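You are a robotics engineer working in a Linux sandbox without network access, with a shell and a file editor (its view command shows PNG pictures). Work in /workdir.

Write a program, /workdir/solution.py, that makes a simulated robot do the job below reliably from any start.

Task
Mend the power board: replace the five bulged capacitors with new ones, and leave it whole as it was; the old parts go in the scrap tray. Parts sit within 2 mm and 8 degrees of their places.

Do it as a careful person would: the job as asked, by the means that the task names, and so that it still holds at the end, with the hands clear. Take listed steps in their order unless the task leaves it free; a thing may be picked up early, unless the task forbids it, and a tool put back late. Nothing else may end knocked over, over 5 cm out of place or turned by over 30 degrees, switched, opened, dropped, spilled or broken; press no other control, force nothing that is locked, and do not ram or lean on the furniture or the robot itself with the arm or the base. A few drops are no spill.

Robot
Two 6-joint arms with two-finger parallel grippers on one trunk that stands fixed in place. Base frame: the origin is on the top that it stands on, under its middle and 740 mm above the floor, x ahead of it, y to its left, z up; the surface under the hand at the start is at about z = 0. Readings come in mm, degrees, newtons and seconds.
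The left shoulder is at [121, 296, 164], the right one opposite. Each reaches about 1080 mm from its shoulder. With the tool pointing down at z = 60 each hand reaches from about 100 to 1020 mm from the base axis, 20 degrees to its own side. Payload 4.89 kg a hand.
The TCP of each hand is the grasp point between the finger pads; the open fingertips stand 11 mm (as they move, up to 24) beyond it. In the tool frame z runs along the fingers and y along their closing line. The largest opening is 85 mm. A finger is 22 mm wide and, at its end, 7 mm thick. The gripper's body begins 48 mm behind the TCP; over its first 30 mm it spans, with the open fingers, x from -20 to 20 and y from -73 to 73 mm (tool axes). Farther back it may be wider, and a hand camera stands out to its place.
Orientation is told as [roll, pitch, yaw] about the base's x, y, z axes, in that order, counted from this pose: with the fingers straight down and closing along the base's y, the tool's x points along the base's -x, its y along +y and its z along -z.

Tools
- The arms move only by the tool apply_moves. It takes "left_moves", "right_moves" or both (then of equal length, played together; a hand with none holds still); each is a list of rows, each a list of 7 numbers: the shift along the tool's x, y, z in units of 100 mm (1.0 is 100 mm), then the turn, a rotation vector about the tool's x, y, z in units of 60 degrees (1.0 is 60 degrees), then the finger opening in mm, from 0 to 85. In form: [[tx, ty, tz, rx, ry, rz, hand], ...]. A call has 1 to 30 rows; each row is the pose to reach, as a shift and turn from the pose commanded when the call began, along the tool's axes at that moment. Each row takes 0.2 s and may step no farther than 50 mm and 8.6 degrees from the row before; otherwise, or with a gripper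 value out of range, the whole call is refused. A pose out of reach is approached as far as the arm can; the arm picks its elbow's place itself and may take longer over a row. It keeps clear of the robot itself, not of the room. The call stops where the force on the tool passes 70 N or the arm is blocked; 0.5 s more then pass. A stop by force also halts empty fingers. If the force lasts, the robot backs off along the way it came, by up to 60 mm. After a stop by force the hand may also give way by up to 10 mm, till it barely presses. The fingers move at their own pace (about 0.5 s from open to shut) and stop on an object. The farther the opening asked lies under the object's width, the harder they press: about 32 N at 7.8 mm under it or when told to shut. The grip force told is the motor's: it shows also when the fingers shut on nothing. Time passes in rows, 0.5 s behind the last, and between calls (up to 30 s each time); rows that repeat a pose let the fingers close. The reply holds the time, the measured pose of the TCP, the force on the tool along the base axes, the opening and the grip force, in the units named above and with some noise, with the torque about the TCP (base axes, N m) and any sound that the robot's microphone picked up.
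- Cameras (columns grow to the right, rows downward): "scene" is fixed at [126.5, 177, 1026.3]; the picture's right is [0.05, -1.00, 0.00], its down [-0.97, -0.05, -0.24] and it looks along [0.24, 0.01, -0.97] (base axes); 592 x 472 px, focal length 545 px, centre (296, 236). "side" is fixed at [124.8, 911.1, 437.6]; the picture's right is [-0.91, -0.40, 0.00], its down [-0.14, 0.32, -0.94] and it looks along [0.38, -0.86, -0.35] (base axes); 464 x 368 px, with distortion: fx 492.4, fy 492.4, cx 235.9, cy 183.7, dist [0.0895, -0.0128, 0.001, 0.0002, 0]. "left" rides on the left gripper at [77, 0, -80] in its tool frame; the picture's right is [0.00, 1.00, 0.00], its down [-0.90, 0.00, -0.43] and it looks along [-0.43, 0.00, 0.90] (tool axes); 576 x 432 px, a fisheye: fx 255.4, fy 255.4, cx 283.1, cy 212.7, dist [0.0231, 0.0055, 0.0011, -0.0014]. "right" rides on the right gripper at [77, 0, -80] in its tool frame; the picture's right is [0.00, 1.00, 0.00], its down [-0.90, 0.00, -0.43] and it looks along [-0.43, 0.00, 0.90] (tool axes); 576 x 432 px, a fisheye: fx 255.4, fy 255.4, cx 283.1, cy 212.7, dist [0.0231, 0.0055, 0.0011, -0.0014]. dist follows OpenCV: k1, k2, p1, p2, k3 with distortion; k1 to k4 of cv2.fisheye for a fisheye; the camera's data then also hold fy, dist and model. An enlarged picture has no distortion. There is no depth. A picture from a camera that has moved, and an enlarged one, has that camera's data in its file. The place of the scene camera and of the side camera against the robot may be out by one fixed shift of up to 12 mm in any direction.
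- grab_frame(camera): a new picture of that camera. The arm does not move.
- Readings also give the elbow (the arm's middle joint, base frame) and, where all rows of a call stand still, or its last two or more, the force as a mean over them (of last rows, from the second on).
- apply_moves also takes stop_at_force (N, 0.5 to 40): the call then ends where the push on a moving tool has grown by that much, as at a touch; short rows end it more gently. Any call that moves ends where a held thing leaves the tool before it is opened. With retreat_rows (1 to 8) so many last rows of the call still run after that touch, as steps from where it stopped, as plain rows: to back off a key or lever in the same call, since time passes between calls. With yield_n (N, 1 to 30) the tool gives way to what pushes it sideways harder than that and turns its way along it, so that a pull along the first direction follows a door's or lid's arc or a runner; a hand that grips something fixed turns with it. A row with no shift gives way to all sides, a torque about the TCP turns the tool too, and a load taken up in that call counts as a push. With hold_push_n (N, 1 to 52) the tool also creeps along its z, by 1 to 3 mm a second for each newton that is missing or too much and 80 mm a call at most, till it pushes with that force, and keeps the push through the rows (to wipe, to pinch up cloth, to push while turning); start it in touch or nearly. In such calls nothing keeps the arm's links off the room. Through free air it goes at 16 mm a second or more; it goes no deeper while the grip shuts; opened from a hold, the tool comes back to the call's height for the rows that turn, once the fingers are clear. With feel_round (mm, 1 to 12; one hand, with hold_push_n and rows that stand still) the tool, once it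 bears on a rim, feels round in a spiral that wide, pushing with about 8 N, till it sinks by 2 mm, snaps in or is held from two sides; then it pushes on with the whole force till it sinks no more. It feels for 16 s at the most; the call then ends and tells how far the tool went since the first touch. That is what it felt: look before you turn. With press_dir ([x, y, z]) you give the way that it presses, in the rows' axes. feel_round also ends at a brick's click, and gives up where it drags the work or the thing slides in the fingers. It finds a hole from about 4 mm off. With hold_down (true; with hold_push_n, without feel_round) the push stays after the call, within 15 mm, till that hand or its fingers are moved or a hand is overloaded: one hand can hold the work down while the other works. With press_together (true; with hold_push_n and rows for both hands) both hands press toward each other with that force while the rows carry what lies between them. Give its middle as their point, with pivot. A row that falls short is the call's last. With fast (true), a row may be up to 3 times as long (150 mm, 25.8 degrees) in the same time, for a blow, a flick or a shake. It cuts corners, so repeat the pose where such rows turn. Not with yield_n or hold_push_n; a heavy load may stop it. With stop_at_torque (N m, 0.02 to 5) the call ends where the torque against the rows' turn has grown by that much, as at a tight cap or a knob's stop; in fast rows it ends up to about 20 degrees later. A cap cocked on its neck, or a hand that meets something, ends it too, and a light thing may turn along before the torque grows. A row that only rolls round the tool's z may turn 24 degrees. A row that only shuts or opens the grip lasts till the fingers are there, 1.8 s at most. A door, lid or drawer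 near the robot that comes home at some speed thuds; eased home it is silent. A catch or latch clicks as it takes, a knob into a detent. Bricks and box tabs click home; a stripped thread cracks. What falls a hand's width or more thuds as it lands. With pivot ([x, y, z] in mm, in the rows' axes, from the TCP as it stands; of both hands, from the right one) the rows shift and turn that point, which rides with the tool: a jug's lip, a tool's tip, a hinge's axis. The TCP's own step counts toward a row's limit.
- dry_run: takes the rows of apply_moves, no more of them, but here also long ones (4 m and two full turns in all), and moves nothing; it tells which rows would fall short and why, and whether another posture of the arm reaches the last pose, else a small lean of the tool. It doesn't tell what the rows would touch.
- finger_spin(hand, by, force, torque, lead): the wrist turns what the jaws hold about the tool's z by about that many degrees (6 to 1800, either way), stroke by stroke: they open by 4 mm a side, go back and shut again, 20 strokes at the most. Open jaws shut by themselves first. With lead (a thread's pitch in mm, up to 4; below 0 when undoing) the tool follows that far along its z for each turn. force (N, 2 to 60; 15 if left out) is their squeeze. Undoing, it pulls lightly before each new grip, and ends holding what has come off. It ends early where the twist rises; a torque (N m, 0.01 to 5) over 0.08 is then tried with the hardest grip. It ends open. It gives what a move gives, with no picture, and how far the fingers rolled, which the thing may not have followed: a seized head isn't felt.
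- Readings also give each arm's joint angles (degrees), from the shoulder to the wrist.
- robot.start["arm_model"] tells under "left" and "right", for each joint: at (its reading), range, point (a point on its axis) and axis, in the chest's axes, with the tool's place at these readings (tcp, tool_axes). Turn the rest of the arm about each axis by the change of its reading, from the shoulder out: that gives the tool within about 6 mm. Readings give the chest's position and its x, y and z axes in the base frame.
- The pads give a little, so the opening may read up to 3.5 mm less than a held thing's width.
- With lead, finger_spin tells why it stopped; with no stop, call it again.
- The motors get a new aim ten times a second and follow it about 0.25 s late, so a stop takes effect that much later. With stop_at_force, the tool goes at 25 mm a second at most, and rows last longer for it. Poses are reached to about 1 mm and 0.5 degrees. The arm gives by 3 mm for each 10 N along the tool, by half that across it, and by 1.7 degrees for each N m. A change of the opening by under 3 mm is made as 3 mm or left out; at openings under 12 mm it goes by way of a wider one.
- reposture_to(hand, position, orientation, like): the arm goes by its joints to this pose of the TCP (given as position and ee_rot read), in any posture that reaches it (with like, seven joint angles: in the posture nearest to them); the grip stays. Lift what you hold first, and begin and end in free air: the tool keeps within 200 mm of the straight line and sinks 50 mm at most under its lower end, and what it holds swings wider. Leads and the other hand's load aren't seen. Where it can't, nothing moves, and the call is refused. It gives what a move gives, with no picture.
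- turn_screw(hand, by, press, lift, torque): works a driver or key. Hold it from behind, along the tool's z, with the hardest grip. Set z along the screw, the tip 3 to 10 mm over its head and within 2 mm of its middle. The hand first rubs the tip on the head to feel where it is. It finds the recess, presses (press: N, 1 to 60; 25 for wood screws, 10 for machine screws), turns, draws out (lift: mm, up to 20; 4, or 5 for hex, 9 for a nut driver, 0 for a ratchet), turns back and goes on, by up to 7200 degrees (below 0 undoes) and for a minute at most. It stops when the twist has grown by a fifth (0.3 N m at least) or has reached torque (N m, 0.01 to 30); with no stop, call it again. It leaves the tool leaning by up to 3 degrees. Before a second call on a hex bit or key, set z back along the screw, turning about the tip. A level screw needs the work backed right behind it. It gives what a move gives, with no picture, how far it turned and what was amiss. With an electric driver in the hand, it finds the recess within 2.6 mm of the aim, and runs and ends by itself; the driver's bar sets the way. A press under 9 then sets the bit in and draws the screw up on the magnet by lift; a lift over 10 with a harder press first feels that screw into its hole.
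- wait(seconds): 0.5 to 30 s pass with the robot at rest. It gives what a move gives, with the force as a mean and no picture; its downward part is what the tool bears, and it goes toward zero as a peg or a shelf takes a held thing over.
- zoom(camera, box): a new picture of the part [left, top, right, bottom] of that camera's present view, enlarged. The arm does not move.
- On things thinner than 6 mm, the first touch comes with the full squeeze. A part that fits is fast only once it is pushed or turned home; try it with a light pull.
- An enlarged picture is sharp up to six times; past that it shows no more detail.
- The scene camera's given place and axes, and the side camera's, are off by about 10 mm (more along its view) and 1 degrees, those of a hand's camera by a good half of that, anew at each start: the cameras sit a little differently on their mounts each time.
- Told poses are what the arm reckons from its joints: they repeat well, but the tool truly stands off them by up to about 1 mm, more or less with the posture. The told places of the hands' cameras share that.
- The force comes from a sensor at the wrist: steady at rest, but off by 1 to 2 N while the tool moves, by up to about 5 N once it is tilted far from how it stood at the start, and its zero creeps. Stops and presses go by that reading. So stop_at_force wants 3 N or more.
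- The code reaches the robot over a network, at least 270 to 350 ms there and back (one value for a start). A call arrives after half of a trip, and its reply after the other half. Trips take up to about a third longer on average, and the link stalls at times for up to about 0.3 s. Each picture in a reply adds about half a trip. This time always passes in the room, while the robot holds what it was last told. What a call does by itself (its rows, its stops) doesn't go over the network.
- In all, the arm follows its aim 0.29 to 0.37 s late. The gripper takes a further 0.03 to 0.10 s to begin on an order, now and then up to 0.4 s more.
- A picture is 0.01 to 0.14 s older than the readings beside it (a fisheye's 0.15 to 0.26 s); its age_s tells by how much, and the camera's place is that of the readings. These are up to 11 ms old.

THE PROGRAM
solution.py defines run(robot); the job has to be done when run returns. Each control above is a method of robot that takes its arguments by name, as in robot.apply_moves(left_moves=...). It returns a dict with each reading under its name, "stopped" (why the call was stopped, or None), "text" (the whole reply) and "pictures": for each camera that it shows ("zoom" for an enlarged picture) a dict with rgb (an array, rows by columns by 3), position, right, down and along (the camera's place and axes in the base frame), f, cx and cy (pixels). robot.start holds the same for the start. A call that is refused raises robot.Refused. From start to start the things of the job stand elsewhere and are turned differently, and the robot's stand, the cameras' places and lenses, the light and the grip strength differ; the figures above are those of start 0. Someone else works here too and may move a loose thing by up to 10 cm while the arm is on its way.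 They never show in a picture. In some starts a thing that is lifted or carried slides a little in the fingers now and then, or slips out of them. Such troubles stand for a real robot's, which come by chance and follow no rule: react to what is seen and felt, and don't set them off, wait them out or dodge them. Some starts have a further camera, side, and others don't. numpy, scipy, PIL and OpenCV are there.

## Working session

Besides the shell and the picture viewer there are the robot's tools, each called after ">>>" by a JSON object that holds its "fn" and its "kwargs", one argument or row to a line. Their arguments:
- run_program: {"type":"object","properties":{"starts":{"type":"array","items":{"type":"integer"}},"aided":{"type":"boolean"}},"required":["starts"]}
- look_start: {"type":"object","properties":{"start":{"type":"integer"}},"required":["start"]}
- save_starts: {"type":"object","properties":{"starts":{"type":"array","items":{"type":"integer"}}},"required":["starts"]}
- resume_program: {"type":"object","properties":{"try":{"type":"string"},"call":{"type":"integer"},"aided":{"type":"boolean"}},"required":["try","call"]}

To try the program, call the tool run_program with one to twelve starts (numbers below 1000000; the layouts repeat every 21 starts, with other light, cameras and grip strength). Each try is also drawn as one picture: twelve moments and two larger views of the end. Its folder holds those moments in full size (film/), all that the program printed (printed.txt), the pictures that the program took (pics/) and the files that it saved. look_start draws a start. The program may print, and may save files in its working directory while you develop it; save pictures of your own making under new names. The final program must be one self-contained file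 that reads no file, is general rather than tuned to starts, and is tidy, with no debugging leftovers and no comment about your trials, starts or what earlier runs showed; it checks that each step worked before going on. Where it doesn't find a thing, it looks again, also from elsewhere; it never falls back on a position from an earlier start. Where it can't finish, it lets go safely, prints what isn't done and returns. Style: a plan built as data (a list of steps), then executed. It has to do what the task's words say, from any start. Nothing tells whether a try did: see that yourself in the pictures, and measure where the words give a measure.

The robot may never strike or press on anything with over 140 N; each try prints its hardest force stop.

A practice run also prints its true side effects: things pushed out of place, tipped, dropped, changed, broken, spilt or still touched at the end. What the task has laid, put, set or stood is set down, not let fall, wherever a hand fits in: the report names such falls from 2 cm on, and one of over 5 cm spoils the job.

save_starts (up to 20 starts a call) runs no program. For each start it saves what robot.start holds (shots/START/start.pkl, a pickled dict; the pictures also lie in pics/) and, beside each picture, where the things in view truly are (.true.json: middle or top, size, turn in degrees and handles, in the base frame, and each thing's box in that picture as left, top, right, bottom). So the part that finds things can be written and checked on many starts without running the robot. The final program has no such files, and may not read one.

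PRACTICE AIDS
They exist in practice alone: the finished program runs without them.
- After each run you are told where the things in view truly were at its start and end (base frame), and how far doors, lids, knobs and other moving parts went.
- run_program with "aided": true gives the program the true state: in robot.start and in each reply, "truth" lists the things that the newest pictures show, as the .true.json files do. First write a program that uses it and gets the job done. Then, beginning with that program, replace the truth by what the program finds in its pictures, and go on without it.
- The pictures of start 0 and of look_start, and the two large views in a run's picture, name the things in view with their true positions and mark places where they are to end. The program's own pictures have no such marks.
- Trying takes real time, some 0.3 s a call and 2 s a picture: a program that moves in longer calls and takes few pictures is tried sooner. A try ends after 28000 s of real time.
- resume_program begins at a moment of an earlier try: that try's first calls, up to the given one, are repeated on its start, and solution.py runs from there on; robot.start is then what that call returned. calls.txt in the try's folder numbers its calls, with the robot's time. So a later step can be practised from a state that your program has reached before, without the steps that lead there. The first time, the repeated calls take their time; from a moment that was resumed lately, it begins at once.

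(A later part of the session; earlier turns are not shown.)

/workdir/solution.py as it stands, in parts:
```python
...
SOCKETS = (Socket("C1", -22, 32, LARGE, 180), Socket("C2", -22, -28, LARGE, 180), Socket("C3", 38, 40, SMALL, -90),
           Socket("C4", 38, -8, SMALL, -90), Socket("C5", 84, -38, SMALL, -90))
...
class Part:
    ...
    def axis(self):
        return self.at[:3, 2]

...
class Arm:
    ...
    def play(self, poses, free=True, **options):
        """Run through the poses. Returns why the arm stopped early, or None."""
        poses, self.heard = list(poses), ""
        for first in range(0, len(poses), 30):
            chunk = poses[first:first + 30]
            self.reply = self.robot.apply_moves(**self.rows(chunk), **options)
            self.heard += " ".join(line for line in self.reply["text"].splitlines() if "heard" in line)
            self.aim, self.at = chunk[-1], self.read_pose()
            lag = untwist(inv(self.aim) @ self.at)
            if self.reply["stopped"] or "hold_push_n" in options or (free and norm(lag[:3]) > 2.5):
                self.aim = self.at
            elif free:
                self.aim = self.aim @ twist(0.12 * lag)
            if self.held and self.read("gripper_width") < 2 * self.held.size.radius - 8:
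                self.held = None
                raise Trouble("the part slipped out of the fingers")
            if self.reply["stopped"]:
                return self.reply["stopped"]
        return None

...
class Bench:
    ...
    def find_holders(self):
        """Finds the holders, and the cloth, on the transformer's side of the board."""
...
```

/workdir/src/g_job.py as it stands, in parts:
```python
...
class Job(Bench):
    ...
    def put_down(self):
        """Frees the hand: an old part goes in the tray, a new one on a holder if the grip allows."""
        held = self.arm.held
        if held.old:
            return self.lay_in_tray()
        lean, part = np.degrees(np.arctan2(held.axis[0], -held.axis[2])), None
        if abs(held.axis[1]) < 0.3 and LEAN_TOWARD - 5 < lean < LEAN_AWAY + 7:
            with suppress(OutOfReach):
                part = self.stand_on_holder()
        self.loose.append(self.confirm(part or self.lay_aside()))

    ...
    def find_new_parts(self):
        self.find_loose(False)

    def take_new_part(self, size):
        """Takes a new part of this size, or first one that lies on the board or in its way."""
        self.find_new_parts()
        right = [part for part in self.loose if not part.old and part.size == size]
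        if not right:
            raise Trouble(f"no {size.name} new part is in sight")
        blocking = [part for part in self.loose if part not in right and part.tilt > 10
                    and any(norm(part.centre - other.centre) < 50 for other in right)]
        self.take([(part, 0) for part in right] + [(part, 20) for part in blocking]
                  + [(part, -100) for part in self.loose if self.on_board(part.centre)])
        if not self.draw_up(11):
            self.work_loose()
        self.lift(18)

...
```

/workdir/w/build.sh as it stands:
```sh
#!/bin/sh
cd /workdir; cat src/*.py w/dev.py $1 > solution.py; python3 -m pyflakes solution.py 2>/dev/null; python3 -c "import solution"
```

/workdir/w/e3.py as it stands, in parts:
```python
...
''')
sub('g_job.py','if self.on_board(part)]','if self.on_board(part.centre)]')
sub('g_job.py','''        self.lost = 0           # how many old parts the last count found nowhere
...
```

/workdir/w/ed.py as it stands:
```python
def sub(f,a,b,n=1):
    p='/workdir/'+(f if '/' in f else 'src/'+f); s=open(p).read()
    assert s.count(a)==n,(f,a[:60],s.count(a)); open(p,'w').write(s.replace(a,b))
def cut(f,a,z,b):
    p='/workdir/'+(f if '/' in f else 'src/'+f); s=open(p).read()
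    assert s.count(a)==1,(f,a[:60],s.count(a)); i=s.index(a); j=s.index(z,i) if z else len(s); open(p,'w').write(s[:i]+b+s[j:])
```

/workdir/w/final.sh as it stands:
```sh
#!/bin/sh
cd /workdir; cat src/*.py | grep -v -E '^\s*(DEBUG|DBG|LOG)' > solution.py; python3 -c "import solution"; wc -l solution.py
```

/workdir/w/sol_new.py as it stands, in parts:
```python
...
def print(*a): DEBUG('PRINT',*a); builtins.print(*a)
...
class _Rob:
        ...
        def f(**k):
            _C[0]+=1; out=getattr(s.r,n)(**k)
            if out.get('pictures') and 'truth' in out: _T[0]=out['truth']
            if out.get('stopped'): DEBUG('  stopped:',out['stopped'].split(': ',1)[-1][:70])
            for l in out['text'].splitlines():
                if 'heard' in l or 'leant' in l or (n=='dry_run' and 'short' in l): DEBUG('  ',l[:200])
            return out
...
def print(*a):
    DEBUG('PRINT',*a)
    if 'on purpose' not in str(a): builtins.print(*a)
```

View /workdir/runs/043_start142/film.png

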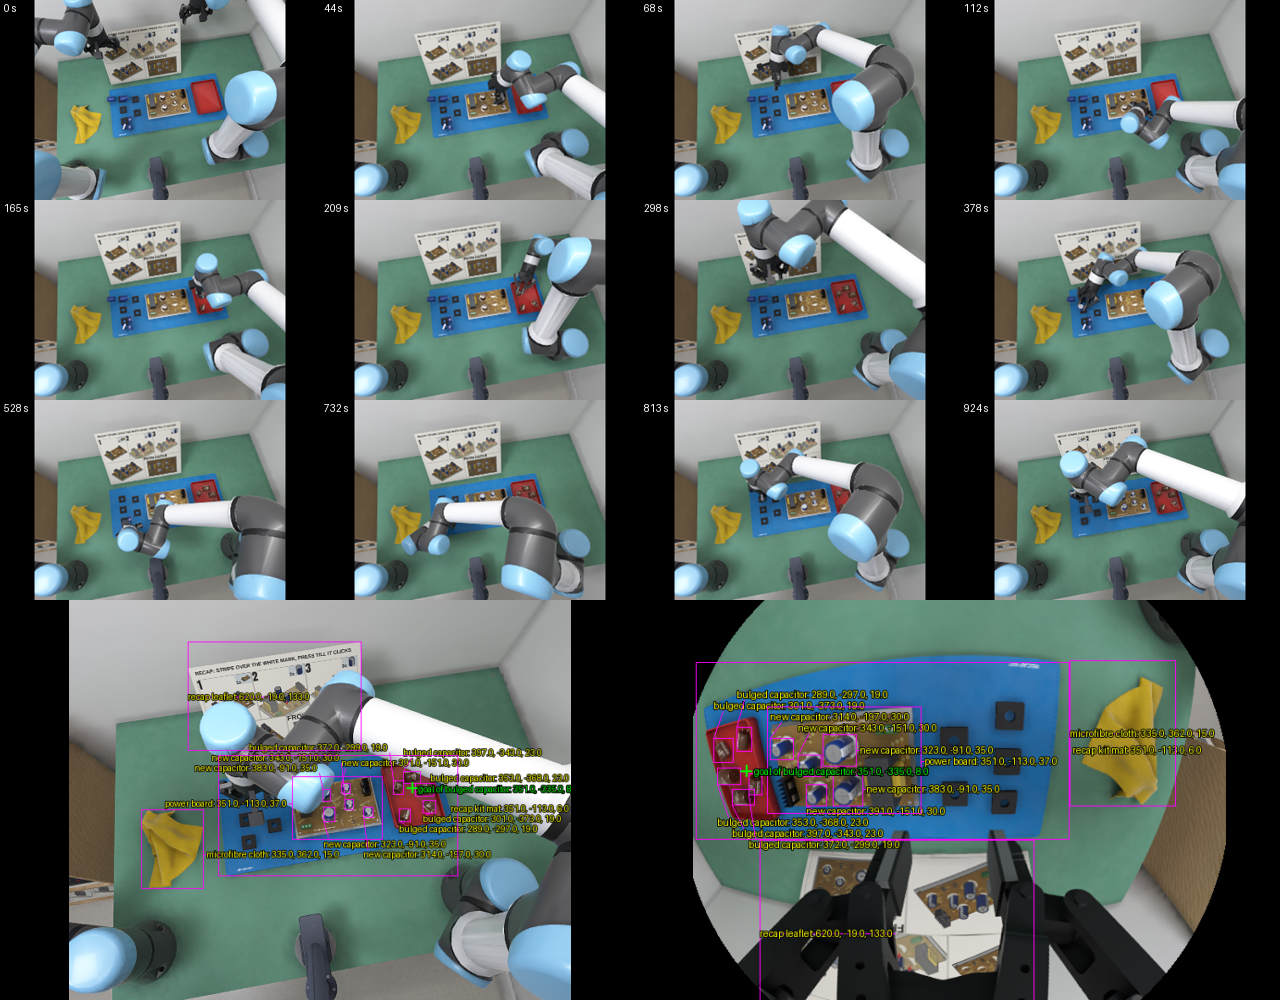

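```bash
cd /workdir && cmp solution.py w/final_v3.py && cmp solution.py runs/043_start142/solution.py && sh w/build.sh && awk '$2>690 && $2<850' runs/043_start142/calls.txt | sed 's/apply_moves/m/; s/ s / /' | tr '\n' ';'; echo; ls runs/043_start142/pics/*.png | tail -32 | xargs -n1 basename | tr '\n' ' '; cat w/tl.py
```

```text
343 691.5 m;344 691.8 zoom;345 693.5 m;346 695.8 m;347 697.4 m;348 699.3 m;349 699.6 zoom;350 701.6 dry_run;351 708.4 m;352 708.6 zoom;353 711.2 m;354 712.8 m;355 715.7 m;356 717.5 m;357 718.0 dry_run;358 723.7 m;359 724.0 zoom;360 725.7 m;361 728.3 m;362 729.8 m;363 731.8 m;364 732.1 zoom;365 734.7 dry_run;366 738.9 m;367 739.1 zoom;368 741.7 m;369 743.3 m;370 746.2 m;371 748.0 m;372 755.1 m;373 757.6 m;374 757.9 zoom;375 758.4 zoom;376 762.4 m;377 762.6 zoom;378 764.8 m;379 769.8 m;380 771.8 m;381 773.7 m;382 774.9 m;383 776.4 m;384 777.8 m;385 779.1 m;386 781.1 m;387 782.8 m;388 783.3 dry_run;389 784.8 m;390 785.1 zoom;391 786.2 dry_run;392 790.8 m;393 791.1 zoom;394 793.6 m;395 795.2 m;396 798.2 m;397 799.9 m;398 802.0 dry_run;399 805.6 m;400 805.9 zoom;401 807.5 m;402 809.4 m;403 811.3 m;404 813.3 dry_run;405 815.4 m;406 815.7 zoom;407 817.4 m;408 819.7 m;409 821.3 m;410 823.2 m;411 823.5 zoom;412 825.1 dry_run;413 829.1 m;414 829.4 zoom;415 832.0 m;416 833.5 m;417 836.5 m;418 838.2 m;419 838.6 dry_run;420 843.0 m;421 843.3 zoom;422 845.0 m;423 847.5 m;424 849.1 m;
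355_zoom.png 363_zoom.png 364_zoom.png 366_zoom.png 380_zoom.png 383_zoom.png 390_zoom.png 396_zoom.png 399_zoom.png 406_zoom.png 412_zoom.png 415_zoom.png 422_zoom.png 423_zoom.png 425_zoom.png 439_zoom.png 442_zoom.png 449_zoom.png 456_zoom.png 461_zoom.png 464_zoom.png 471_zoom.png 476_zoom.png 480_zoom.png 487_zoom.png 488_zoom.png 490_zoom.png 504_zoom.png 507_zoom.png 510_zoom.png 513_zoom.png 516_zoom.png # usage: tl.py RUN COLS SIZE name name ...
import sys,cv2,numpy as np,glob
run,cols,size=sys.argv[1],int(sys.argv[2]),int(sys.argv[3]); ims=[]
for n in sys.argv[4:]:
    if ':' in n: run,n=n.split(':')
    f=glob.glob(f'/workdir/runs/{run}/pics/{n}*.png')[0]
    im=cv2.imread(f); s=size/max(im.shape[:2]); im=cv2.resize(im,None,fx=s,fy=s,interpolation=cv2.INTER_AREA)
    c=np.zeros((size,size,3),np.uint8); c[:im.shape[0],:im.shape[1]]=im
    cv2.putText(c,run[4:]+' '+n,(4,16),0,.5,(0,255,255),1); ims.append(c)
while len(ims)%cols: ims.append(0*ims[0])
cv2.imwrite('/workdir/w/t.png',np.vstack([np.hstack(ims[i:i+cols]) for i in range(0,len(ims),cols)]))
```

>>> {"fn": "run_program", "kwargs": {
  "starts": [142],
  "aided": true
}}

```text
start 142: the program ran to its end; ended at 929 s after 484 calls; force stops 0; side effects: none; picture: runs/044_start142/film.png
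truly, at the start (base frame, mm): new capacitor middle [415.0, 119.0, 26.0], turned -177.0 degrees; new capacitor middle [426.0, 192.0, 19.0], turned 173.0 degrees; new capacitor middle [247.0, 108.0, 15.0], turned -95.0 degrees; new capacitor middle [257.0, 138.0, 18.0], turned -122.0 degrees; new capacitor middle [296.0, 105.0, 15.0], turned 15.0 degrees; bulged capacitor middle [382.0, -92.0, 35.0], turned -90.0 degrees; bulged capacitor middle [322.0, -92.0, 35.0], turned -90.0 degrees; bulged capacitor middle [390.0, -152.0, 30.0], turned -90.0 degrees; bulged capacitor middle [342.0, -152.0, 30.0], turned -90.0 degrees; bulged capacitor middle [312.0, -198.0, 30.0], turned -90.0 degrees; scrap top [350.0, -336.0, 8.0], turned -90.0 degrees; recap leaflet middle [620.0, -19.0, 133.0], turned -89.0 degrees; power board middle [350.0, -114.0, 37.0], turned -90.0 degrees; microfibre cloth middle [335.0, 362.0, 15.0], its own corners [[419.0, 330.0, 9.0], [357.0, 385.0, 1.0], [215.0, 410.0, 1.0], [356.0, 259.0, 1.0]], 26% lying open; scrap tray middle [350.0, -336.0, 17.0], turned -90.0 degrees; recap kit mat middle [350.0, -114.0, 6.0], turned -90.0 degrees
truly, at the end (base frame, mm): new capacitor middle [383.0, -91.0, 35.0], turned -90.0 degrees; new capacitor middle [323.0, -91.0, 35.0], turned -90.0 degrees; new capacitor middle [344.0, -151.0, 30.0], turned -90.0 degrees; new capacitor middle [314.0, -197.0, 30.0], turned -90.0 degrees; new capacitor middle [392.0, -151.0, 30.0], turned -90.0 degrees; bulged capacitor middle [320.0, -340.0, 23.0], turned -150.0 degrees; bulged capacitor middle [385.0, -346.0, 23.0], turned -90.0 degrees; bulged capacitor middle [372.0, -300.0, 19.0], turned -140.0 degrees; bulged capacitor middle [301.0, -377.0, 19.0],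 turned -60.0 degrees; bulged capacitor middle [290.0, -296.0, 19.0], turned -120.0 degrees; scrap top [351.0, -335.0, 8.0], turned -90.0 degrees; power board middle [351.0, -113.0, 37.0], turned -90.0 degrees; recap kit mat middle [351.0, -113.0, 6.0], turned -90.0 degrees; recap leaflet middle [620.0, -19.0, 133.0], turned -89.0 degrees; microfibre cloth middle [335.0, 362.0, 15.0], its own corners [[419.0, 330.0, 9.0], [357.0, 385.0, 1.0], [215.0, 410.0, 1.0], [356.0, 259.0, 1.0]], 26% lying open
fit a new C3: the part met something on its way down
fit a new C3: the part has shifted in the fingers
All five capacitors are replaced, and the old ones lie in the tray.
END clock 929.3 cpu 108 calls 484 pics 113
```

```bash
cd /workdir && cp w/final_v3.py solution.py; L=runs/044_start142/log.txt; grep -n "stopped" $L | grep -v "changed by as much" | cut -c1-200; n=$(grep -n "stopped" $L | grep -v "changed by as much" | head -1 | cut -d: -f1); [ -n "$n" ] && sed -n "$((n-10)),$((n+14))p" $L | cut -c1-190
```

```text
(no output)
```

```bash
cd /workdir && cmp solution.py w/final_v3.py; python3 - <<'E'
import glob
c=[l.split() for l in open('runs/043_start142/calls.txt')]; z=[(x[0],x[1]) for x in c if x[-1]=='zoom']
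p=sorted(int(f.split('/')[-1].split('_')[0]) for f in glob.glob('runs/043_start142/pics/*_zoom.png'))
print(len(z),len(p),list(zip(z,p))[-18:-8])
E
python3 w/tl.py 043_start142 3 480 439 442 449 456 461 464
```

```text
91 91 [(('377', '762.6'), 425), (('390', '785.1'), 439), (('393', '791.1'), 442), (('400', '805.9'), 449), (('406', '815.7'), 456), (('411', '823.5'), 461), (('414', '829.4'), 464), (('421', '843.3'), 471), (('426', '851.3'), 476), (('429', '858.3'), 480)]
```

View /workdir/w/t.png

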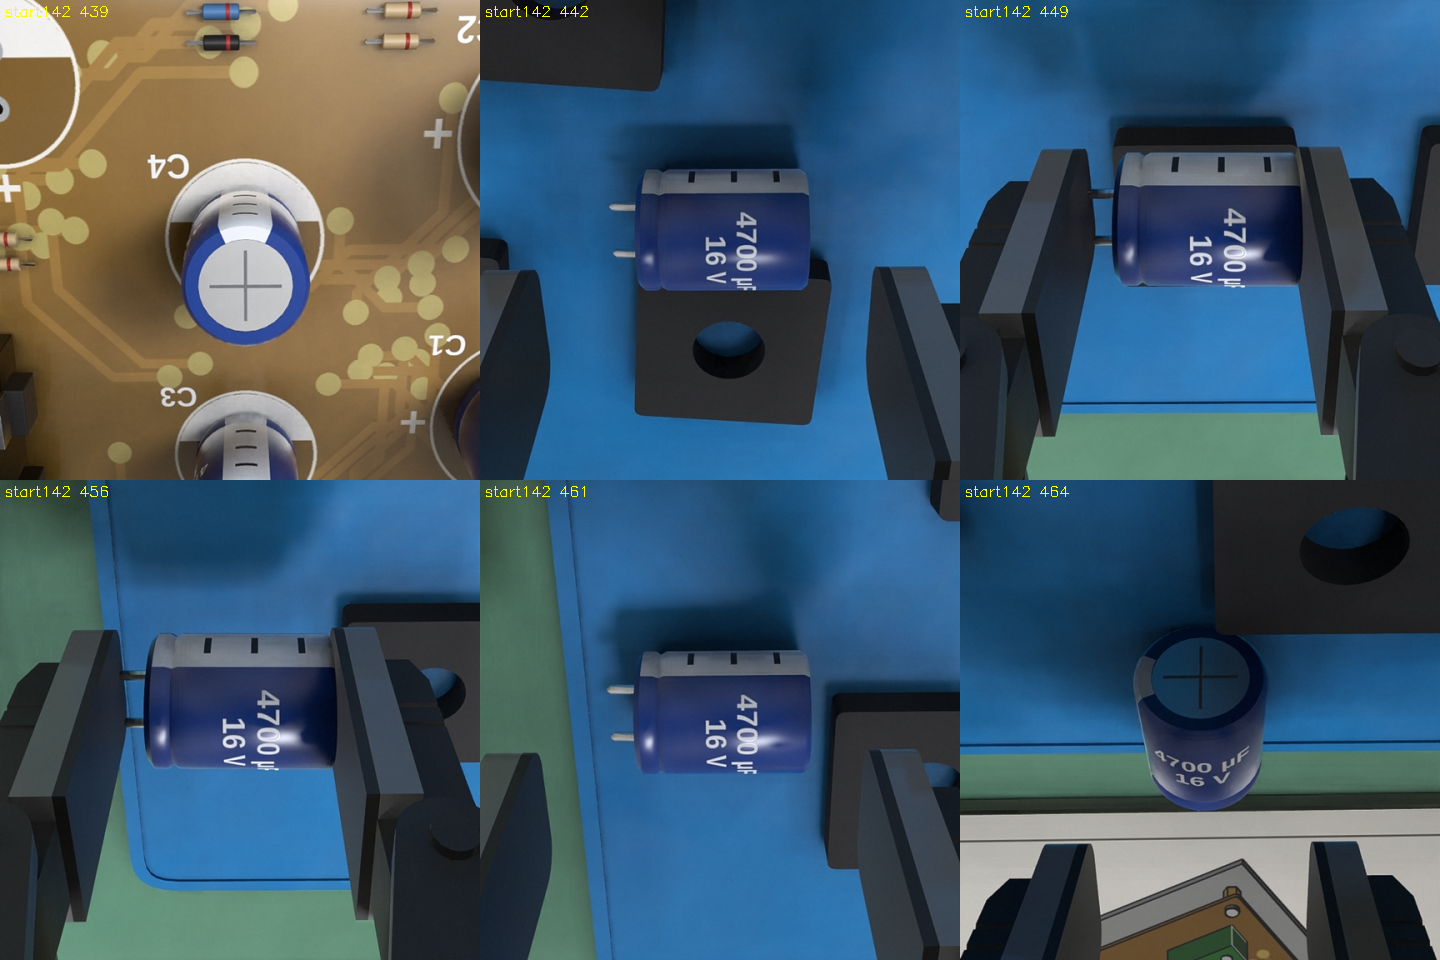

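```bash
cd /workdir && cat > w/e4.py <<'E'
from ed import *
sub('g_job.py','''        self.find_new_parts()
        right = [''','''        if len(self.holders) < len(SOCKETS):        # a part that is gone by now may have hidden one
            self.find_holders()
        self.find_new_parts()
        right = [''')
sub('g_job.py','if abs(held.axis[1]) < 0.3 and LEAN','if self.holders and abs(held.axis[1]) < 0.3 and LEAN')
E
grep "holders \[" runs/044_start142/log.txt | cut -c1-200; cd w && python3 e4.py && cd .. && sh w/final.sh && cp solution.py w/final_v4.py && diff w/final_v3.py solution.py; awk 'length>120{print FNR": "$0}' solution.py; grep -c -E "DEBUG|DBG|LOG|truth|open\(|on purpose" solution.py
```

```text
[   51 c26 p7] holders [[-176.64   55.74    1.  ] [-176.44  -24.05    1.  ] [-250.84    5.59    1.  ] [-250.67  -58.88    0.96] [-276.56   68.17    0.58]]
[  592 c311 p74] holders [[-175.48   56.17    1.  ] [-250.18   71.      1.  ] [-176.44  -23.29    1.  ] [-250.61  -57.69    0.99] [-250.51    6.75    1.  ]]
1688 solution.py
1482c1482
<         if abs(held.axis[1]) < 0.3 and LEAN_TOWARD - 5 < lean < LEAN_AWAY + 7:
---
>         if self.holders and abs(held.axis[1]) < 0.3 and LEAN_TOWARD - 5 < lean < LEAN_AWAY + 7:
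1519a1520,1521
>         if len(self.holders) < len(SOCKETS):        # a part that is gone by now may have hidden one
>             self.find_holders()
0
```

```bash
cd /workdir && cmp solution.py w/final_v4.py && echo final_v4 in place && ls runs | tail -2
```

```text
final_v4 in place
043_start146
044_start142
```

>>> {"fn": "run_program", "kwargs": {
  "starts": [147,148,149,150,151,152,153,154,155,156]
}}

```text
start 147: the program ran to its end; ended at 876 s after 437 calls; force stops 0; side effects: none; picture: runs/045_start147/film.png
truly, at the start (base frame, mm): new capacitor middle [509.0, 140.0, 15.0], turned 70.0 degrees; new capacitor middle [456.0, 261.0, 19.0], turned -14.0 degrees; new capacitor middle [434.0, 331.0, 15.0], turned 39.0 degrees; new capacitor middle [300.0, 370.0, 11.0], turned -112.0 degrees; new capacitor middle [365.0, 376.0, 11.0], turned -41.0 degrees; bulged capacitor middle [382.0, 58.0, 35.0], turned -90.0 degrees; bulged capacitor middle [322.0, 58.0, 35.0], turned -90.0 degrees; bulged capacitor middle [390.0, -2.0, 30.0], turned -90.0 degrees; bulged capacitor middle [342.0, -2.0, 30.0], turned -90.0 degrees; bulged capacitor middle [312.0, -48.0, 30.0], turned -90.0 degrees; scrap top [350.0, -186.0, 8.0], turned -90.0 degrees; recap leaflet middle [637.0, 44.0, 133.0], turned -91.0 degrees; power board middle [350.0, 36.0, 37.0], turned -90.0 degrees; microfibre cloth middle [335.0, 512.0, 15.0], its own corners [[419.0, 480.0, 9.0], [357.0, 535.0, 1.0], [215.0, 560.0, 1.0], [357.0, 409.0, 1.0]], 26% lying open; recap kit mat middle [350.0, 36.0, 6.0], turned -90.0 degrees; scrap tray middle [350.0, -186.0, 17.0], turned -90.0 degrees
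truly, at the end (base frame, mm): new capacitor middle [323.0, 59.0, 35.0], turned -90.0 degrees; new capacitor middle [383.0, 59.0, 35.0], turned -90.0 degrees; new capacitor middle [391.0, -1.0, 30.0], turned -90.0 degrees; new capacitor middle [313.0, -47.0, 30.0], turned -90.0 degrees; new capacitor middle [343.0, -1.0, 30.0], turned -90.0 degrees; bulged capacitor middle [330.0, -174.0, 23.0], turned -120.0 degrees; bulged capacitor middle [405.0, -212.0, 23.0], turned 30.0 degrees; bulged capacitor middle [372.0, -151.0, 19.0], turned -119.0 degrees; bulged capacitor middle [300.0, -223.0, 19.0], turned -60.0 degrees; bulged capacitor middle [288.0, -148.0, 19.0], turned -120.0 degrees; scrap top [351.0, -185.0, 8.0], turned -90.0 degrees; power board middle [351.0, 37.0, 37.0], turned -90.0 degrees; recap kit mat middle [351.0, 37.0, 6.0], turned -90.0 degrees; recap leaflet middle [637.0, 44.0, 133.0], turned -91.0 degrees; scrap tray middle [351.0, -185.0, 17.0], turned -90.0 degrees
All five capacitors are replaced, and the old ones lie in the tray.

start 148: the program ran to its end; ended at 1260 s after 658 calls; force stops 0; side effects: none; picture: runs/045_start148/film.png
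truly, at the start (base frame, mm): new capacitor middle [514.0, 155.0, 15.0], turned 55.0 degrees; new capacitor middle [482.0, 291.0, 19.0], turned -89.0 degrees; new capacitor middle [419.0, 190.0, 18.0], turned 180.0 degrees; new capacitor middle [259.0, 207.0, 15.0], turned 92.0 degrees; new capacitor middle [347.0, 247.0, 24.0], turned 0.0 degrees; bulged capacitor middle [382.0, 8.0, 35.0], turned -90.0 degrees; bulged capacitor middle [322.0, 8.0, 35.0], turned -90.0 degrees; bulged capacitor middle [390.0, -52.0, 30.0], turned -90.0 degrees; bulged capacitor middle [342.0, -52.0, 30.0], turned -90.0 degrees; bulged capacitor middle [312.0, -98.0, 30.0], turned -90.0 degrees; scrap top [350.0, -236.0, 8.0], turned -90.0 degrees; recap leaflet middle [634.0, 2.0, 133.0], turned -92.0 degrees; power board middle [350.0, -14.0, 37.0], turned -90.0 degrees; microfibre cloth middle [335.0, 462.0, 15.0], its own corners [[419.0, 430.0, 9.0], [357.0, 485.0, 1.0], [215.0, 510.0, 1.0], [356.0, 359.0, 1.0]], 26% lying open; recap kit mat middle [350.0, -14.0, 6.0], turned -90.0 degrees; scrap tray middle [350.0, -236.0, 17.0], turned -90.0 degrees
truly, at the end (base frame, mm): new capacitor middle [323.0, 9.0, 35.0], turned -90.0 degrees; new capacitor middle [383.0, 9.0, 35.0], turned -90.0 degrees; new capacitor middle [343.0, -51.0, 30.0], turned -90.0 degrees; new capacitor middle [313.0, -97.0, 30.0], turned -90.0 degrees; new capacitor middle [391.0, -51.0, 30.0], turned -90.0 degrees; bulged capacitor middle [410.0, -274.0, 23.0], turned -59.0 degrees; bulged capacitor middle [358.0, -246.0, 23.0], turned -180.0 degrees; bulged capacitor middle [372.0, -195.0, 19.0], turned -120.0 degrees; bulged capacitor middle [298.0, -269.0, 19.0], turned -60.0 degrees;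 bulged capacitor middle [297.0, -197.0, 19.0], turned 60.0 degrees; scrap top [351.0, -236.0, 8.0], turned -90.0 degrees; power board middle [351.0, -13.0, 37.0], turned -90.0 degrees; recap kit mat middle [351.0, -13.0, 6.0], turned -90.0 degrees; recap leaflet middle [634.0, 2.0, 133.0], turned -92.0 degrees; scrap tray middle [351.0, -236.0, 17.0], turned -90.0 degrees
put the old C5 in the tray: the part slipped out of the fingers
fit a new C1: the part slipped out of the fingers
fit a new C1: the part slipped out of the fingers
fit a new C4: something lies beside the socket
All five capacitors are replaced, and the old ones lie in the tray.

start 149: the program ran to its end; ended at 876 s after 420 calls; force stops 0; side effects: none; picture: runs/045_start149/film.png
truly, at the start (base frame, mm): new capacitor middle [491.0, -14.0, 19.0], turned 39.0 degrees; new capacitor middle [265.0, 90.0, 19.0], turned 103.0 degrees; new capacitor middle [473.0, 224.0, 15.0], turned -81.0 degrees; new capacitor middle [321.0, 243.0, 15.0], turned -141.0 degrees; new capacitor middle [362.0, 253.0, 15.0], turned 91.0 degrees; bulged capacitor middle [382.0, -42.0, 35.0], turned -90.0 degrees; bulged capacitor middle [322.0, -42.0, 35.0], turned -90.0 degrees; bulged capacitor middle [390.0, -102.0, 30.0], turned -90.0 degrees; bulged capacitor middle [342.0, -102.0, 30.0], turned -90.0 degrees; bulged capacitor middle [312.0, -148.0, 30.0], turned -90.0 degrees; scrap top [350.0, -286.0, 8.0], turned -90.0 degrees; recap leaflet middle [611.0, -159.0, 133.0], turned -89.0 degrees; power board middle [350.0, -64.0, 37.0], turned -90.0 degrees; microfibre cloth middle [335.0, 412.0, 15.0], its own corners [[419.0, 380.0, 9.0], [357.0, 435.0, 1.0], [215.0, 460.0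, 1.0], [357.0, 309.0, 1.0]], 26% lying open; scrap tray middle [350.0, -286.0, 17.0], turned -90.0 degrees; recap kit mat middle [350.0, -64.0, 6.0], turned -90.0 degrees
truly, at the end (base frame, mm): new capacitor middle [323.0, -41.0, 35.0], turned -90.0 degrees; new capacitor middle [383.0, -41.0, 35.0], turned -90.0 degrees; new capacitor middle [314.0, -147.0, 30.0], turned -90.0 degrees; new capacitor middle [392.0, -101.0, 30.0], turned -90.0 degrees; new capacitor middle [344.0, -101.0, 30.0], turned -90.0 degrees; bulged capacitor middle [342.0, -260.0, 23.0], turned 0.0 degrees; bulged capacitor middle [387.0, -311.0, 23.0], turned -30.0 degrees; bulged capacitor middle [410.0, -260.0, 19.0], turned 30.0 degrees; bulged capacitor middle [315.0, -327.0, 19.0], turned -60.0 degrees; bulged capacitor middle [289.0, -272.0, 19.0], turned -150.0 degrees; scrap top [351.0, -285.0, 8.0], turned -90.0 degrees; power board middle [351.0, -63.0, 37.0], turned -90.0 degrees; recap kit mat middle [351.0, -63.0, 6.0], turned -90.0 degrees; recap leaflet middle [611.0, -159.0, 133.0], turned -89.0 degrees; scrap tray middle [351.0, -285.0, 17.0], turned -90.0 degrees; microfibre cloth middle [335.0, 412.0, 15.0], its own corners [[419.0, 380.0, 9.0], [357.0, 435.0, 1.0], [215.0, 460.0, 1.0], [357.0, 309.0, 1.0]], 26% lying open
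All five capacitors are replaced, and the old ones lie in the tray.

start 150: the program ran to its end; ended at 823 s after 412 calls; force stops 0; side effects: none; picture: runs/045_start150/film.png
truly, at the start (base frame, mm): new capacitor middle [513.0, -23.0, 15.0], turned 0.0 degrees; new capacitor middle [288.0, 202.0, 22.0], turned -7.0 degrees; new capacitor middle [259.0, 121.0, 15.0], turned 142.0 degrees; new capacitor middle [238.0, 243.0, 15.0], turned 101.0 degrees; new capacitor middle [295.0, 282.0, 15.0], turned -4.0 degrees; bulged capacitor middle [382.0, 8.0, 35.0], turned -90.0 degrees; bulged capacitor middle [322.0, 8.0, 35.0], turned -90.0 degrees; bulged capacitor middle [390.0, -52.0, 30.0], turned -90.0 degrees; bulged capacitor middle [342.0, -52.0, 30.0], turned -90.0 degrees; bulged capacitor middle [312.0, -98.0, 30.0], turned -90.0 degrees; scrap top [350.0, -236.0, 8.0], turned -90.0 degrees; recap leaflet middle [625.0, -28.0, 133.0], turned -89.0 degrees; power board middle [350.0, -14.0, 37.0], turned -90.0 degrees; scrap tray middle [350.0, -236.0, 17.0], turned -90.0 degrees; recap kit mat middle [350.0, -14.0, 6.0], turned -90.0 degrees; microfibre cloth middle [335.0, 462.0, 15.0], its own corners [[419.0, 430.0, 9.0], [357.0, 485.0, 1.0], [215.0, 510.0, 1.0], [357.0, 359.0, 1.0]], 26% lying open
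truly, at the end (base frame, mm): new capacitor middle [323.0, 9.0, 35.0], turned -90.0 degrees; new capacitor middle [383.0, 9.0, 35.0], turned -90.0 degrees; new capacitor middle [344.0, -51.0, 30.0], turned -90.0 degrees; new capacitor middle [392.0, -51.0, 30.0], turned -90.0 degrees; new capacitor middle [314.0, -97.0, 30.0], turned -90.0 degrees; bulged capacitor middle [399.0, -201.0, 23.0], turned 90.0 degrees; bulged capacitor middle [342.0, -226.0, 23.0], turned 59.0 degrees; bulged capacitor middle [389.0, -250.0, 19.0], turned 30.0 degrees; bulged capacitor middle [302.0, -275.0, 19.0], turned -60.0 degrees; bulged capacitor middle [290.0, -198.0, 19.0], turned -120.0 degrees; scrap top [351.0, -235.0, 8.0], turned -90.0 degrees; power board middle [351.0, -13.0, 37.0], turned -90.0 degrees; recap kit mat middle [351.0, -13.0, 6.0], turned -90.0 degrees; recap leaflet middle [625.0, -28.0, 133.0], turned -89.0 degrees; scrap tray middle [351.0, -235.0, 17.0], turned -90.0 degrees
All five capacitors are replaced, and the old ones lie in the tray.

start 151: the program ran to its end; ended at 1315 s after 665 calls; force stops 0; side effects: none; picture: runs/045_start151/film.png
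truly, at the start (base frame, mm): new capacitor middle [399.0, 15.0, 19.0], turned -175.0 degrees; new capacitor middle [151.0, 240.0, 23.0], turned 171.0 degrees; new capacitor middle [341.0, 298.0, 15.0], turned 122.0 degrees; new capacitor middle [298.0, 382.0, 15.0], turned 125.0 degrees; new capacitor middle [279.0, 442.0, 11.0], turned -35.0 degrees; bulged capacitor middle [332.0, 108.0, 35.0], turned -90.0 degrees; bulged capacitor middle [272.0, 108.0, 35.0], turned -90.0 degrees; bulged capacitor middle [340.0, 48.0, 30.0], turned -90.0 degrees; bulged capacitor middle [292.0, 48.0, 30.0], turned -90.0 degrees; bulged capacitor middle [262.0, 2.0, 30.0], turned -90.0 degrees; scrap top [300.0, -136.0, 8.0], turned -90.0 degrees; recap leaflet middle [563.0, 54.0, 133.0], turned -91.0 degrees; microfibre cloth middle [285.0, 562.0, 15.0], its own corners [[369.0, 530.0, 9.0], [307.0, 585.0, 1.0], [165.0, 610.0, 1.0], [306.0, 459.0, 1.0]], 26% lying open; power board middle [300.0, 86.0, 37.0], turned -90.0 degrees; recap kit mat middle [300.0, 86.0, 6.0], turned -90.0 degrees; scrap tray middle [300.0, -136.0, 17.0], turned -90.0 degrees
truly, at the end (base frame, mm): new capacitor middle [332.0, 109.0, 35.0], turned -90.0 degrees; new capacitor middle [-91.0, 477.0, 15.0], turned 151.0 degrees; new capacitor middle [341.0, 299.0, 15.0], turned 122.0 degrees; new capacitor middle [299.0, 382.0, 15.0], turned 123.0 degrees; new capacitor middle [279.0, 442.0, 11.0], turned -35.0 degrees; bulged capacitor middle [336.0, -175.0, 23.0], turned 150.0 degrees; bulged capacitor middle [364.0, -124.0, 23.0], turned 60.0 degrees; bulged capacitor middle [276.0, -174.0, 19.0], turned -60.0 degrees; bulged capacitor middle [311.0, -96.0, 19.0], turned -120.0 degrees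; bulged capacitor middle [249.0, -123.0, 19.0], turned -90.0 degrees; scrap top [300.0, -136.0, 8.0], turned -90.0 degrees; power board middle [300.0, 86.0, 37.0], turned -90.0 degrees; recap kit mat middle [300.0, 86.0, 6.0], turned -90.0 degrees; recap leaflet middle [563.0, 54.0, 133.0], turned -91.0 degrees; scrap tray middle [300.0, -136.0, 17.0], turned -90.0 degrees
fit a new C1: a part is not where it was
fit a new C1: the part slipped out of the fingers
fit a new C2: the part slipped out of the fingers
fit a new C2: no part can be gripped where it lies
fit a new C2: no part can be gripped where it lies
fit a new C2: no part can be gripped where it lies
fit a new C2: no part can be gripped where it lies
fit a new C2: no part can be gripped where it lies
fit a new C2: no part can be gripped where it lies
fit a new C2: no part can be gripped where it lies
fit a new C2: no part can be gripped where it lies
fit a new C2: no part can be gripped where it lies
fit a new C2: no part can be gripped where it lies
fit a new C2: no part can be gripped where it lies
Not done: fit a new C2; fit a new C3; fit a new C4; fit a new C5; check the new C1 once more; check the new C2 once more; check the new C3 once more; check the new C4 once more; withdraw

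start 152: the program ran to its end; ended at 975 s after 476 calls; force stops 0; side effects: none; picture: runs/045_start152/film.png
truly, at the start (base frame, mm): new capacitor middle [462.0, 247.0, 19.0], turned 74.0 degrees; new capacitor middle [251.0, 223.0, 19.0], turned -21.0 degrees; new capacitor middle [509.0, 308.0, 11.0], turned 112.0 degrees; new capacitor middle [235.0, 431.0, 11.0], turned -22.0 degrees; new capacitor middle [264.0, 344.0, 20.0], turned 170.0 degrees; bulged capacitor middle [382.0, 108.0, 35.0], turned -90.0 degrees; bulged capacitor middle [322.0, 108.0, 35.0], turned -90.0 degrees; bulged capacitor middle [390.0, 48.0, 30.0], turned -90.0 degrees; bulged capacitor middle [342.0, 48.0, 30.0], turned -90.0 degrees; bulged capacitor middle [312.0, 2.0, 30.0], turned -90.0 degrees; scrap top [350.0, -136.0, 8.0], turned -90.0 degrees; recap leaflet middle [627.0, 45.0, 133.0], turned -92.0 degrees; microfibre cloth middle [335.0, 562.0, 15.0], its own corners [[419.0, 530.0, 9.0], [357.0, 585.0, 1.0], [215.0, 610.0, 1.0], [357.0, 459.0, 1.0]], 26% lying open; scrap tray middle [350.0, -136.0, 17.0], turned -90.0 degrees; power board middle [350.0, 86.0, 37.0], turned -90.0 degrees; recap kit mat middle [350.0, 86.0, 6.0], turned -90.0 degrees
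truly, at the end (base frame, mm): new capacitor middle [323.0, 109.0, 35.0], turned -90.0 degrees; new capacitor middle [383.0, 109.0, 35.0], turned -90.0 degrees; new capacitor middle [343.0, 49.0, 30.0], turned -90.0 degrees; new capacitor middle [313.0, 3.0, 30.0], turned -90.0 degrees; new capacitor middle [391.0, 49.0, 30.0], turned -90.0 degrees; bulged capacitor middle [409.0, -110.0, 23.0], turned -151.0 degrees; bulged capacitor middle [340.0, -126.0, 23.0], turned -120.0 degrees; bulged capacitor middle [387.0, -150.0, 19.0], turned 30.0 degrees; bulged capacitor middle [299.0, -173.0, 19.0], turned -60.0 degrees; bulged capacitor middle [289.0, -99.0, 19.0], turned -120.0 degrees; scrap top [351.0, -135.0, 8.0], turned -90.0 degrees; power board middle [351.0, 87.0, 37.0], turned -90.0 degrees; recap kit mat middle [351.0, 87.0, 6.0], turned -90.0 degrees; scrap tray middle [351.0, -135.0, 17.0], turned -90.0 degrees; recap leaflet middle [627.0, 45.0, 133.0], turned -92.0 degrees
All five capacitors are replaced, and the old ones lie in the tray.

start 153: the program ran to its end; ended at 871 s after 431 calls; force stops 0; side effects: none; picture: runs/045_start153/film.png
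truly, at the start (base frame, mm): new capacitor middle [509.0, 38.0, 15.0], turned -130.0 degrees; new capacitor middle [279.0, 142.0, 19.0], turned 132.0 degrees; new capacitor middle [503.0, 273.0, 13.0], turned -5.0 degrees; new capacitor middle [337.0, 273.0, 15.0], turned -148.0 degrees; new capacitor middle [277.0, 205.0, 15.0], turned 79.0 degrees; bulged capacitor middle [382.0, 8.0, 35.0], turned -90.0 degrees; bulged capacitor middle [322.0, 8.0, 35.0], turned -90.0 degrees; bulged capacitor middle [390.0, -52.0, 30.0], turned -90.0 degrees; bulged capacitor middle [342.0, -52.0, 30.0], turned -90.0 degrees; bulged capacitor middle [312.0, -98.0, 30.0], turned -90.0 degrees; scrap top [350.0, -236.0, 8.0], turned -90.0 degrees; recap leaflet middle [633.0, -73.0, 133.0], turned -92.0 degrees; scrap tray middle [350.0, -236.0, 17.0], turned -90.0 degrees; power board middle [350.0, -14.0, 37.0], turned -90.0 degrees; recap kit mat middle [350.0, -14.0, 6.0], turned -90.0 degrees; microfibre cloth middle [335.0, 462.0, 15.0], its own corners [[419.0, 430.0, 9.0], [357.0, 485.0, 1.0], [215.0, 510.0, 1.0], [357.0, 359.0, 1.0]], 26% lying open
truly, at the end (base frame, mm): new capacitor middle [323.0, 9.0, 35.0], turned -90.0 degrees; new capacitor middle [383.0, 9.0, 35.0], turned -90.0 degrees; new capacitor middle [313.0, -97.0, 30.0], turned -90.0 degrees; new capacitor middle [391.0, -51.0, 30.0], turned -90.0 degrees; new capacitor middle [343.0, -51.0, 30.0], turned -90.0 degrees; bulged capacitor middle [394.0, -274.0, 23.0], turned -59.0 degrees; bulged capacitor middle [348.0, -246.0, 23.0], turned -150.0 degrees; bulged capacitor middle [285.0, -214.0, 19.0], turned -151.0 degrees; bulged capacitor middle [361.0, -198.0, 19.0], turned -120.0 degrees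; bulged capacitor middle [301.0, -273.0, 19.0], turned -60.0 degrees; scrap top [351.0, -235.0, 8.0], turned -90.0 degrees; power board middle [351.0, -13.0, 37.0], turned -90.0 degrees; recap kit mat middle [351.0, -13.0, 6.0], turned -90.0 degrees; recap leaflet middle [633.0, -73.0, 133.0], turned -92.0 degrees; scrap tray middle [351.0, -235.0, 17.0], turned -90.0 degrees
All five capacitors are replaced, and the old ones lie in the tray.

start 154: the program ran to its end; ended at 1308 s after 676 calls; force stops 0; side effects: none; picture: runs/045_start154/film.png
truly, at the start (base frame, mm): new capacitor middle [454.0, 188.0, 19.0], turned -6.0 degrees; new capacitor middle [187.0, 202.0, 15.0], turned -19.0 degrees; new capacitor middle [409.0, 374.0, 11.0], turned 128.0 degrees; new capacitor middle [259.0, 325.0, 15.0], turned -118.0 degrees; new capacitor middle [324.0, 351.0, 15.0], turned 165.0 degrees; bulged capacitor middle [382.0, 58.0, 35.0], turned -90.0 degrees; bulged capacitor middle [322.0, 58.0, 35.0], turned -90.0 degrees; bulged capacitor middle [390.0, -2.0, 30.0], turned -90.0 degrees; bulged capacitor middle [342.0, -2.0, 30.0], turned -90.0 degrees; bulged capacitor middle [312.0, -48.0, 30.0], turned -90.0 degrees; scrap top [350.0, -186.0, 8.0], turned -90.0 degrees; recap leaflet middle [619.0, -60.0, 133.0], turned -91.0 degrees; microfibre cloth middle [335.0, 512.0, 15.0], its own corners [[419.0, 480.0, 9.0], [357.0, 535.0, 1.0], [215.0, 560.0, 1.0], [357.0, 409.0, 1.0]], 26% lying open; power board middle [350.0, 36.0, 37.0], turned -90.0 degrees; recap kit mat middle [350.0, 36.0, 6.0], turned -90.0 degrees; scrap tray middle [350.0, -186.0, 17.0], turned -90.0 degrees
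truly, at the end (base frame, mm): new capacitor middle [323.0, 59.0, 35.0], turned -90.0 degrees; new capacitor middle [383.0, 59.0, 35.0], turned -90.0 degrees; new capacitor middle [344.0, -1.0, 30.0], turned -90.0 degrees; new capacitor middle [392.0, -1.0, 30.0], turned -90.0 degrees; new capacitor middle [313.0, -47.0, 30.0], turned -90.0 degrees; bulged capacitor middle [399.0, -150.0, 23.0], turned 1.0 degrees; bulged capacitor middle [338.0, -169.0, 23.0], turned 60.0 degrees; bulged capacitor middle [389.0, -200.0, 19.0], turned 30.0 degrees; bulged capacitor middle [296.0, -216.0, 19.0], turned -60.0 degrees; bulged capacitor middle [289.0, -149.0, 19.0], turned -120.0 degrees; scrap top [351.0, -185.0, 8.0], turned -90.0 degrees; power board middle [351.0, 37.0, 37.0], turned -90.0 degrees; recap kit mat middle [351.0, 37.0, 6.0], turned -90.0 degrees; scrap tray middle [351.0, -185.0, 17.0], turned -90.0 degrees; recap leaflet middle [619.0, -60.0, 133.0], turned -91.0 degrees
fit a new C1: the part and its stripe cannot be made out in the fingers
fit a new C1: the part and its stripe cannot be made out in the fingers
fit a new C2: a part is not where it was
fit a new C3: the part slipped out of the fingers
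fit a new C3: a part is not where it was
fit a new C4: the part slipped out of the fingers
All five capacitors are replaced, and the old ones lie in the tray.

start 155: the program ran to its end; ended at 889 s after 453 calls; force stops 0; side effects: none; picture: runs/045_start155/film.png
truly, at the start (base frame, mm): new capacitor middle [427.0, 237.0, 19.0], turned -23.0 degrees; new capacitor middle [397.0, 411.0, 23.0], turned 106.0 degrees; new capacitor middle [135.0, 265.0, 11.0], turned 118.0 degrees; new capacitor middle [232.0, 454.0, 11.0], turned -68.0 degrees; new capacitor middle [186.0, 298.0, 15.0], turned 32.0 degrees; bulged capacitor middle [332.0, 108.0, 35.0], turned -90.0 degrees; bulged capacitor middle [272.0, 108.0, 35.0], turned -90.0 degrees; bulged capacitor middle [340.0, 48.0, 30.0], turned -90.0 degrees; bulged capacitor middle [292.0, 48.0, 30.0], turned -90.0 degrees; bulged capacitor middle [262.0, 2.0, 30.0], turned -90.0 degrees; scrap top [300.0, -136.0, 8.0], turned -90.0 degrees; recap leaflet middle [573.0, 71.0, 133.0], turned -90.0 degrees; power board middle [300.0, 86.0, 37.0], turned -90.0 degrees; recap kit mat middle [300.0, 86.0, 6.0], turned -90.0 degrees; microfibre cloth middle [285.0, 562.0, 15.0], its own corners [[369.0, 530.0, 9.0], [307.0, 585.0, 1.0], [165.0, 610.0, 1.0], [306.0, 459.0, 1.0]], 26% lying open; scrap tray middle [300.0, -136.0, 17.0], turned -90.0 degrees
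truly, at the end (base frame, mm): new capacitor middle [273.0, 110.0, 35.0], turned -90.0 degrees; new capacitor middle [333.0, 110.0, 35.0], turned -90.0 degrees; new capacitor middle [341.0, 49.0, 30.0], turned -90.0 degrees; new capacitor middle [263.0, 3.0, 30.0], turned -90.0 degrees; new capacitor middle [293.0, 49.0, 30.0], turned -90.0 degrees; bulged capacitor middle [279.0, -112.0, 23.0], turned -90.0 degrees; bulged capacitor middle [352.0, -160.0, 23.0], turned 30.0 degrees; bulged capacitor middle [320.0, -103.0, 19.0], turned -120.0 degrees; bulged capacitor middle [261.0, -171.0, 19.0], turned -60.0 degrees; bulged capacitor middle [224.0, -119.0, 19.0], turned 30.0 degrees; scrap top [301.0, -135.0, 8.0], turned -90.0 degrees; power board middle [301.0, 87.0, 37.0], turned -90.0 degrees; recap kit mat middle [301.0, 87.0, 6.0], turned -90.0 degrees; recap leaflet middle [573.0, 71.0, 133.0], turned -90.0 degrees; scrap tray middle [301.0, -135.0, 17.0], turned -90.0 degrees
All five capacitors are replaced, and the old ones lie in the tray.

start 156: the program ran to its end; ended at 912 s after 449 calls; force stops 0; side effects: none; picture: runs/045_start156/film.png
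truly, at the start (base frame, mm): new capacitor middle [452.0, 142.0, 19.0], turned 83.0 degrees; new capacitor middle [179.0, 321.0, 15.0], turned -59.0 degrees; new capacitor middle [190.0, 196.0, 11.0], turned 72.0 degrees; new capacitor middle [218.0, 320.0, 15.0], turned -38.0 degrees; new capacitor middle [310.0, 298.0, 22.0], turned -89.0 degrees; bulged capacitor middle [382.0, 58.0, 35.0], turned -90.0 degrees; bulged capacitor middle [322.0, 58.0, 35.0], turned -90.0 degrees; bulged capacitor middle [390.0, -2.0, 30.0], turned -90.0 degrees; bulged capacitor middle [342.0, -2.0, 30.0], turned -90.0 degrees; bulged capacitor middle [312.0, -48.0, 30.0], turned -90.0 degrees; scrap top [350.0, -186.0, 8.0], turned -90.0 degrees; recap leaflet middle [639.0, 60.0, 133.0], turned -90.0 degrees; scrap tray middle [350.0, -186.0, 17.0], turned -90.0 degrees; microfibre cloth middle [335.0, 512.0, 15.0], its own corners [[419.0, 480.0, 9.0], [357.0, 535.0, 1.0], [215.0, 560.0, 1.0], [357.0, 409.0, 1.0]], 26% lying open; power board middle [350.0, 36.0, 37.0], turned -90.0 degrees; recap kit mat middle [350.0, 36.0, 6.0], turned -90.0 degrees
truly, at the end (base frame, mm): new capacitor middle [383.0, 59.0, 35.0], turned -90.0 degrees; new capacitor middle [323.0, 59.0, 35.0], turned -90.0 degrees; new capacitor middle [392.0, -1.0, 30.0], turned -90.0 degrees; new capacitor middle [314.0, -47.0, 30.0], turned -90.0 degrees; new capacitor middle [344.0, -1.0, 30.0], turned -90.0 degrees; bulged capacitor middle [328.0, -143.0, 23.0], turned 90.0 degrees; bulged capacitor middle [384.0, -205.0, 23.0], turned -90.0 degrees; bulged capacitor middle [312.0, -222.0, 19.0], turned -60.0 degrees; bulged capacitor middle [370.0, -148.0, 19.0], turned -120.0 degrees; bulged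 capacitor middle [291.0, -169.0, 19.0], turned -150.0 degrees; scrap top [351.0, -184.0, 8.0], turned -90.0 degrees; power board middle [351.0, 37.0, 37.0], turned -90.0 degrees; recap kit mat middle [351.0, 37.0, 6.0], turned -90.0 degrees; scrap tray middle [351.0, -184.0, 17.0], turned -90.0 degrees; recap leaflet middle [639.0, 60.0, 133.0], turned -90.0 degrees
fit a new C5: a part is not where it was
All five capacitors are replaced, and the old ones lie in the tray.
```

```bash
cd /workdir && cmp solution.py runs/045_start156/solution.py && echo "solution.py is the tested file" && grep -c -E "DEBUG|DBG|LOG|truth|open\(|on purpose" solution.py; a=""; for s in 147 148 149 150 152 153 154 155 156; do n=$(ls runs/045_start$s/pics/*_zoom.png | xargs -n1 basename | sort -n | tail -1 | cut -d_ -f1); a="$a 045_start$s:$n"; done; python3 w/tl.py x 3 400 $a
```

```text
solution.py is the tested file
0
```

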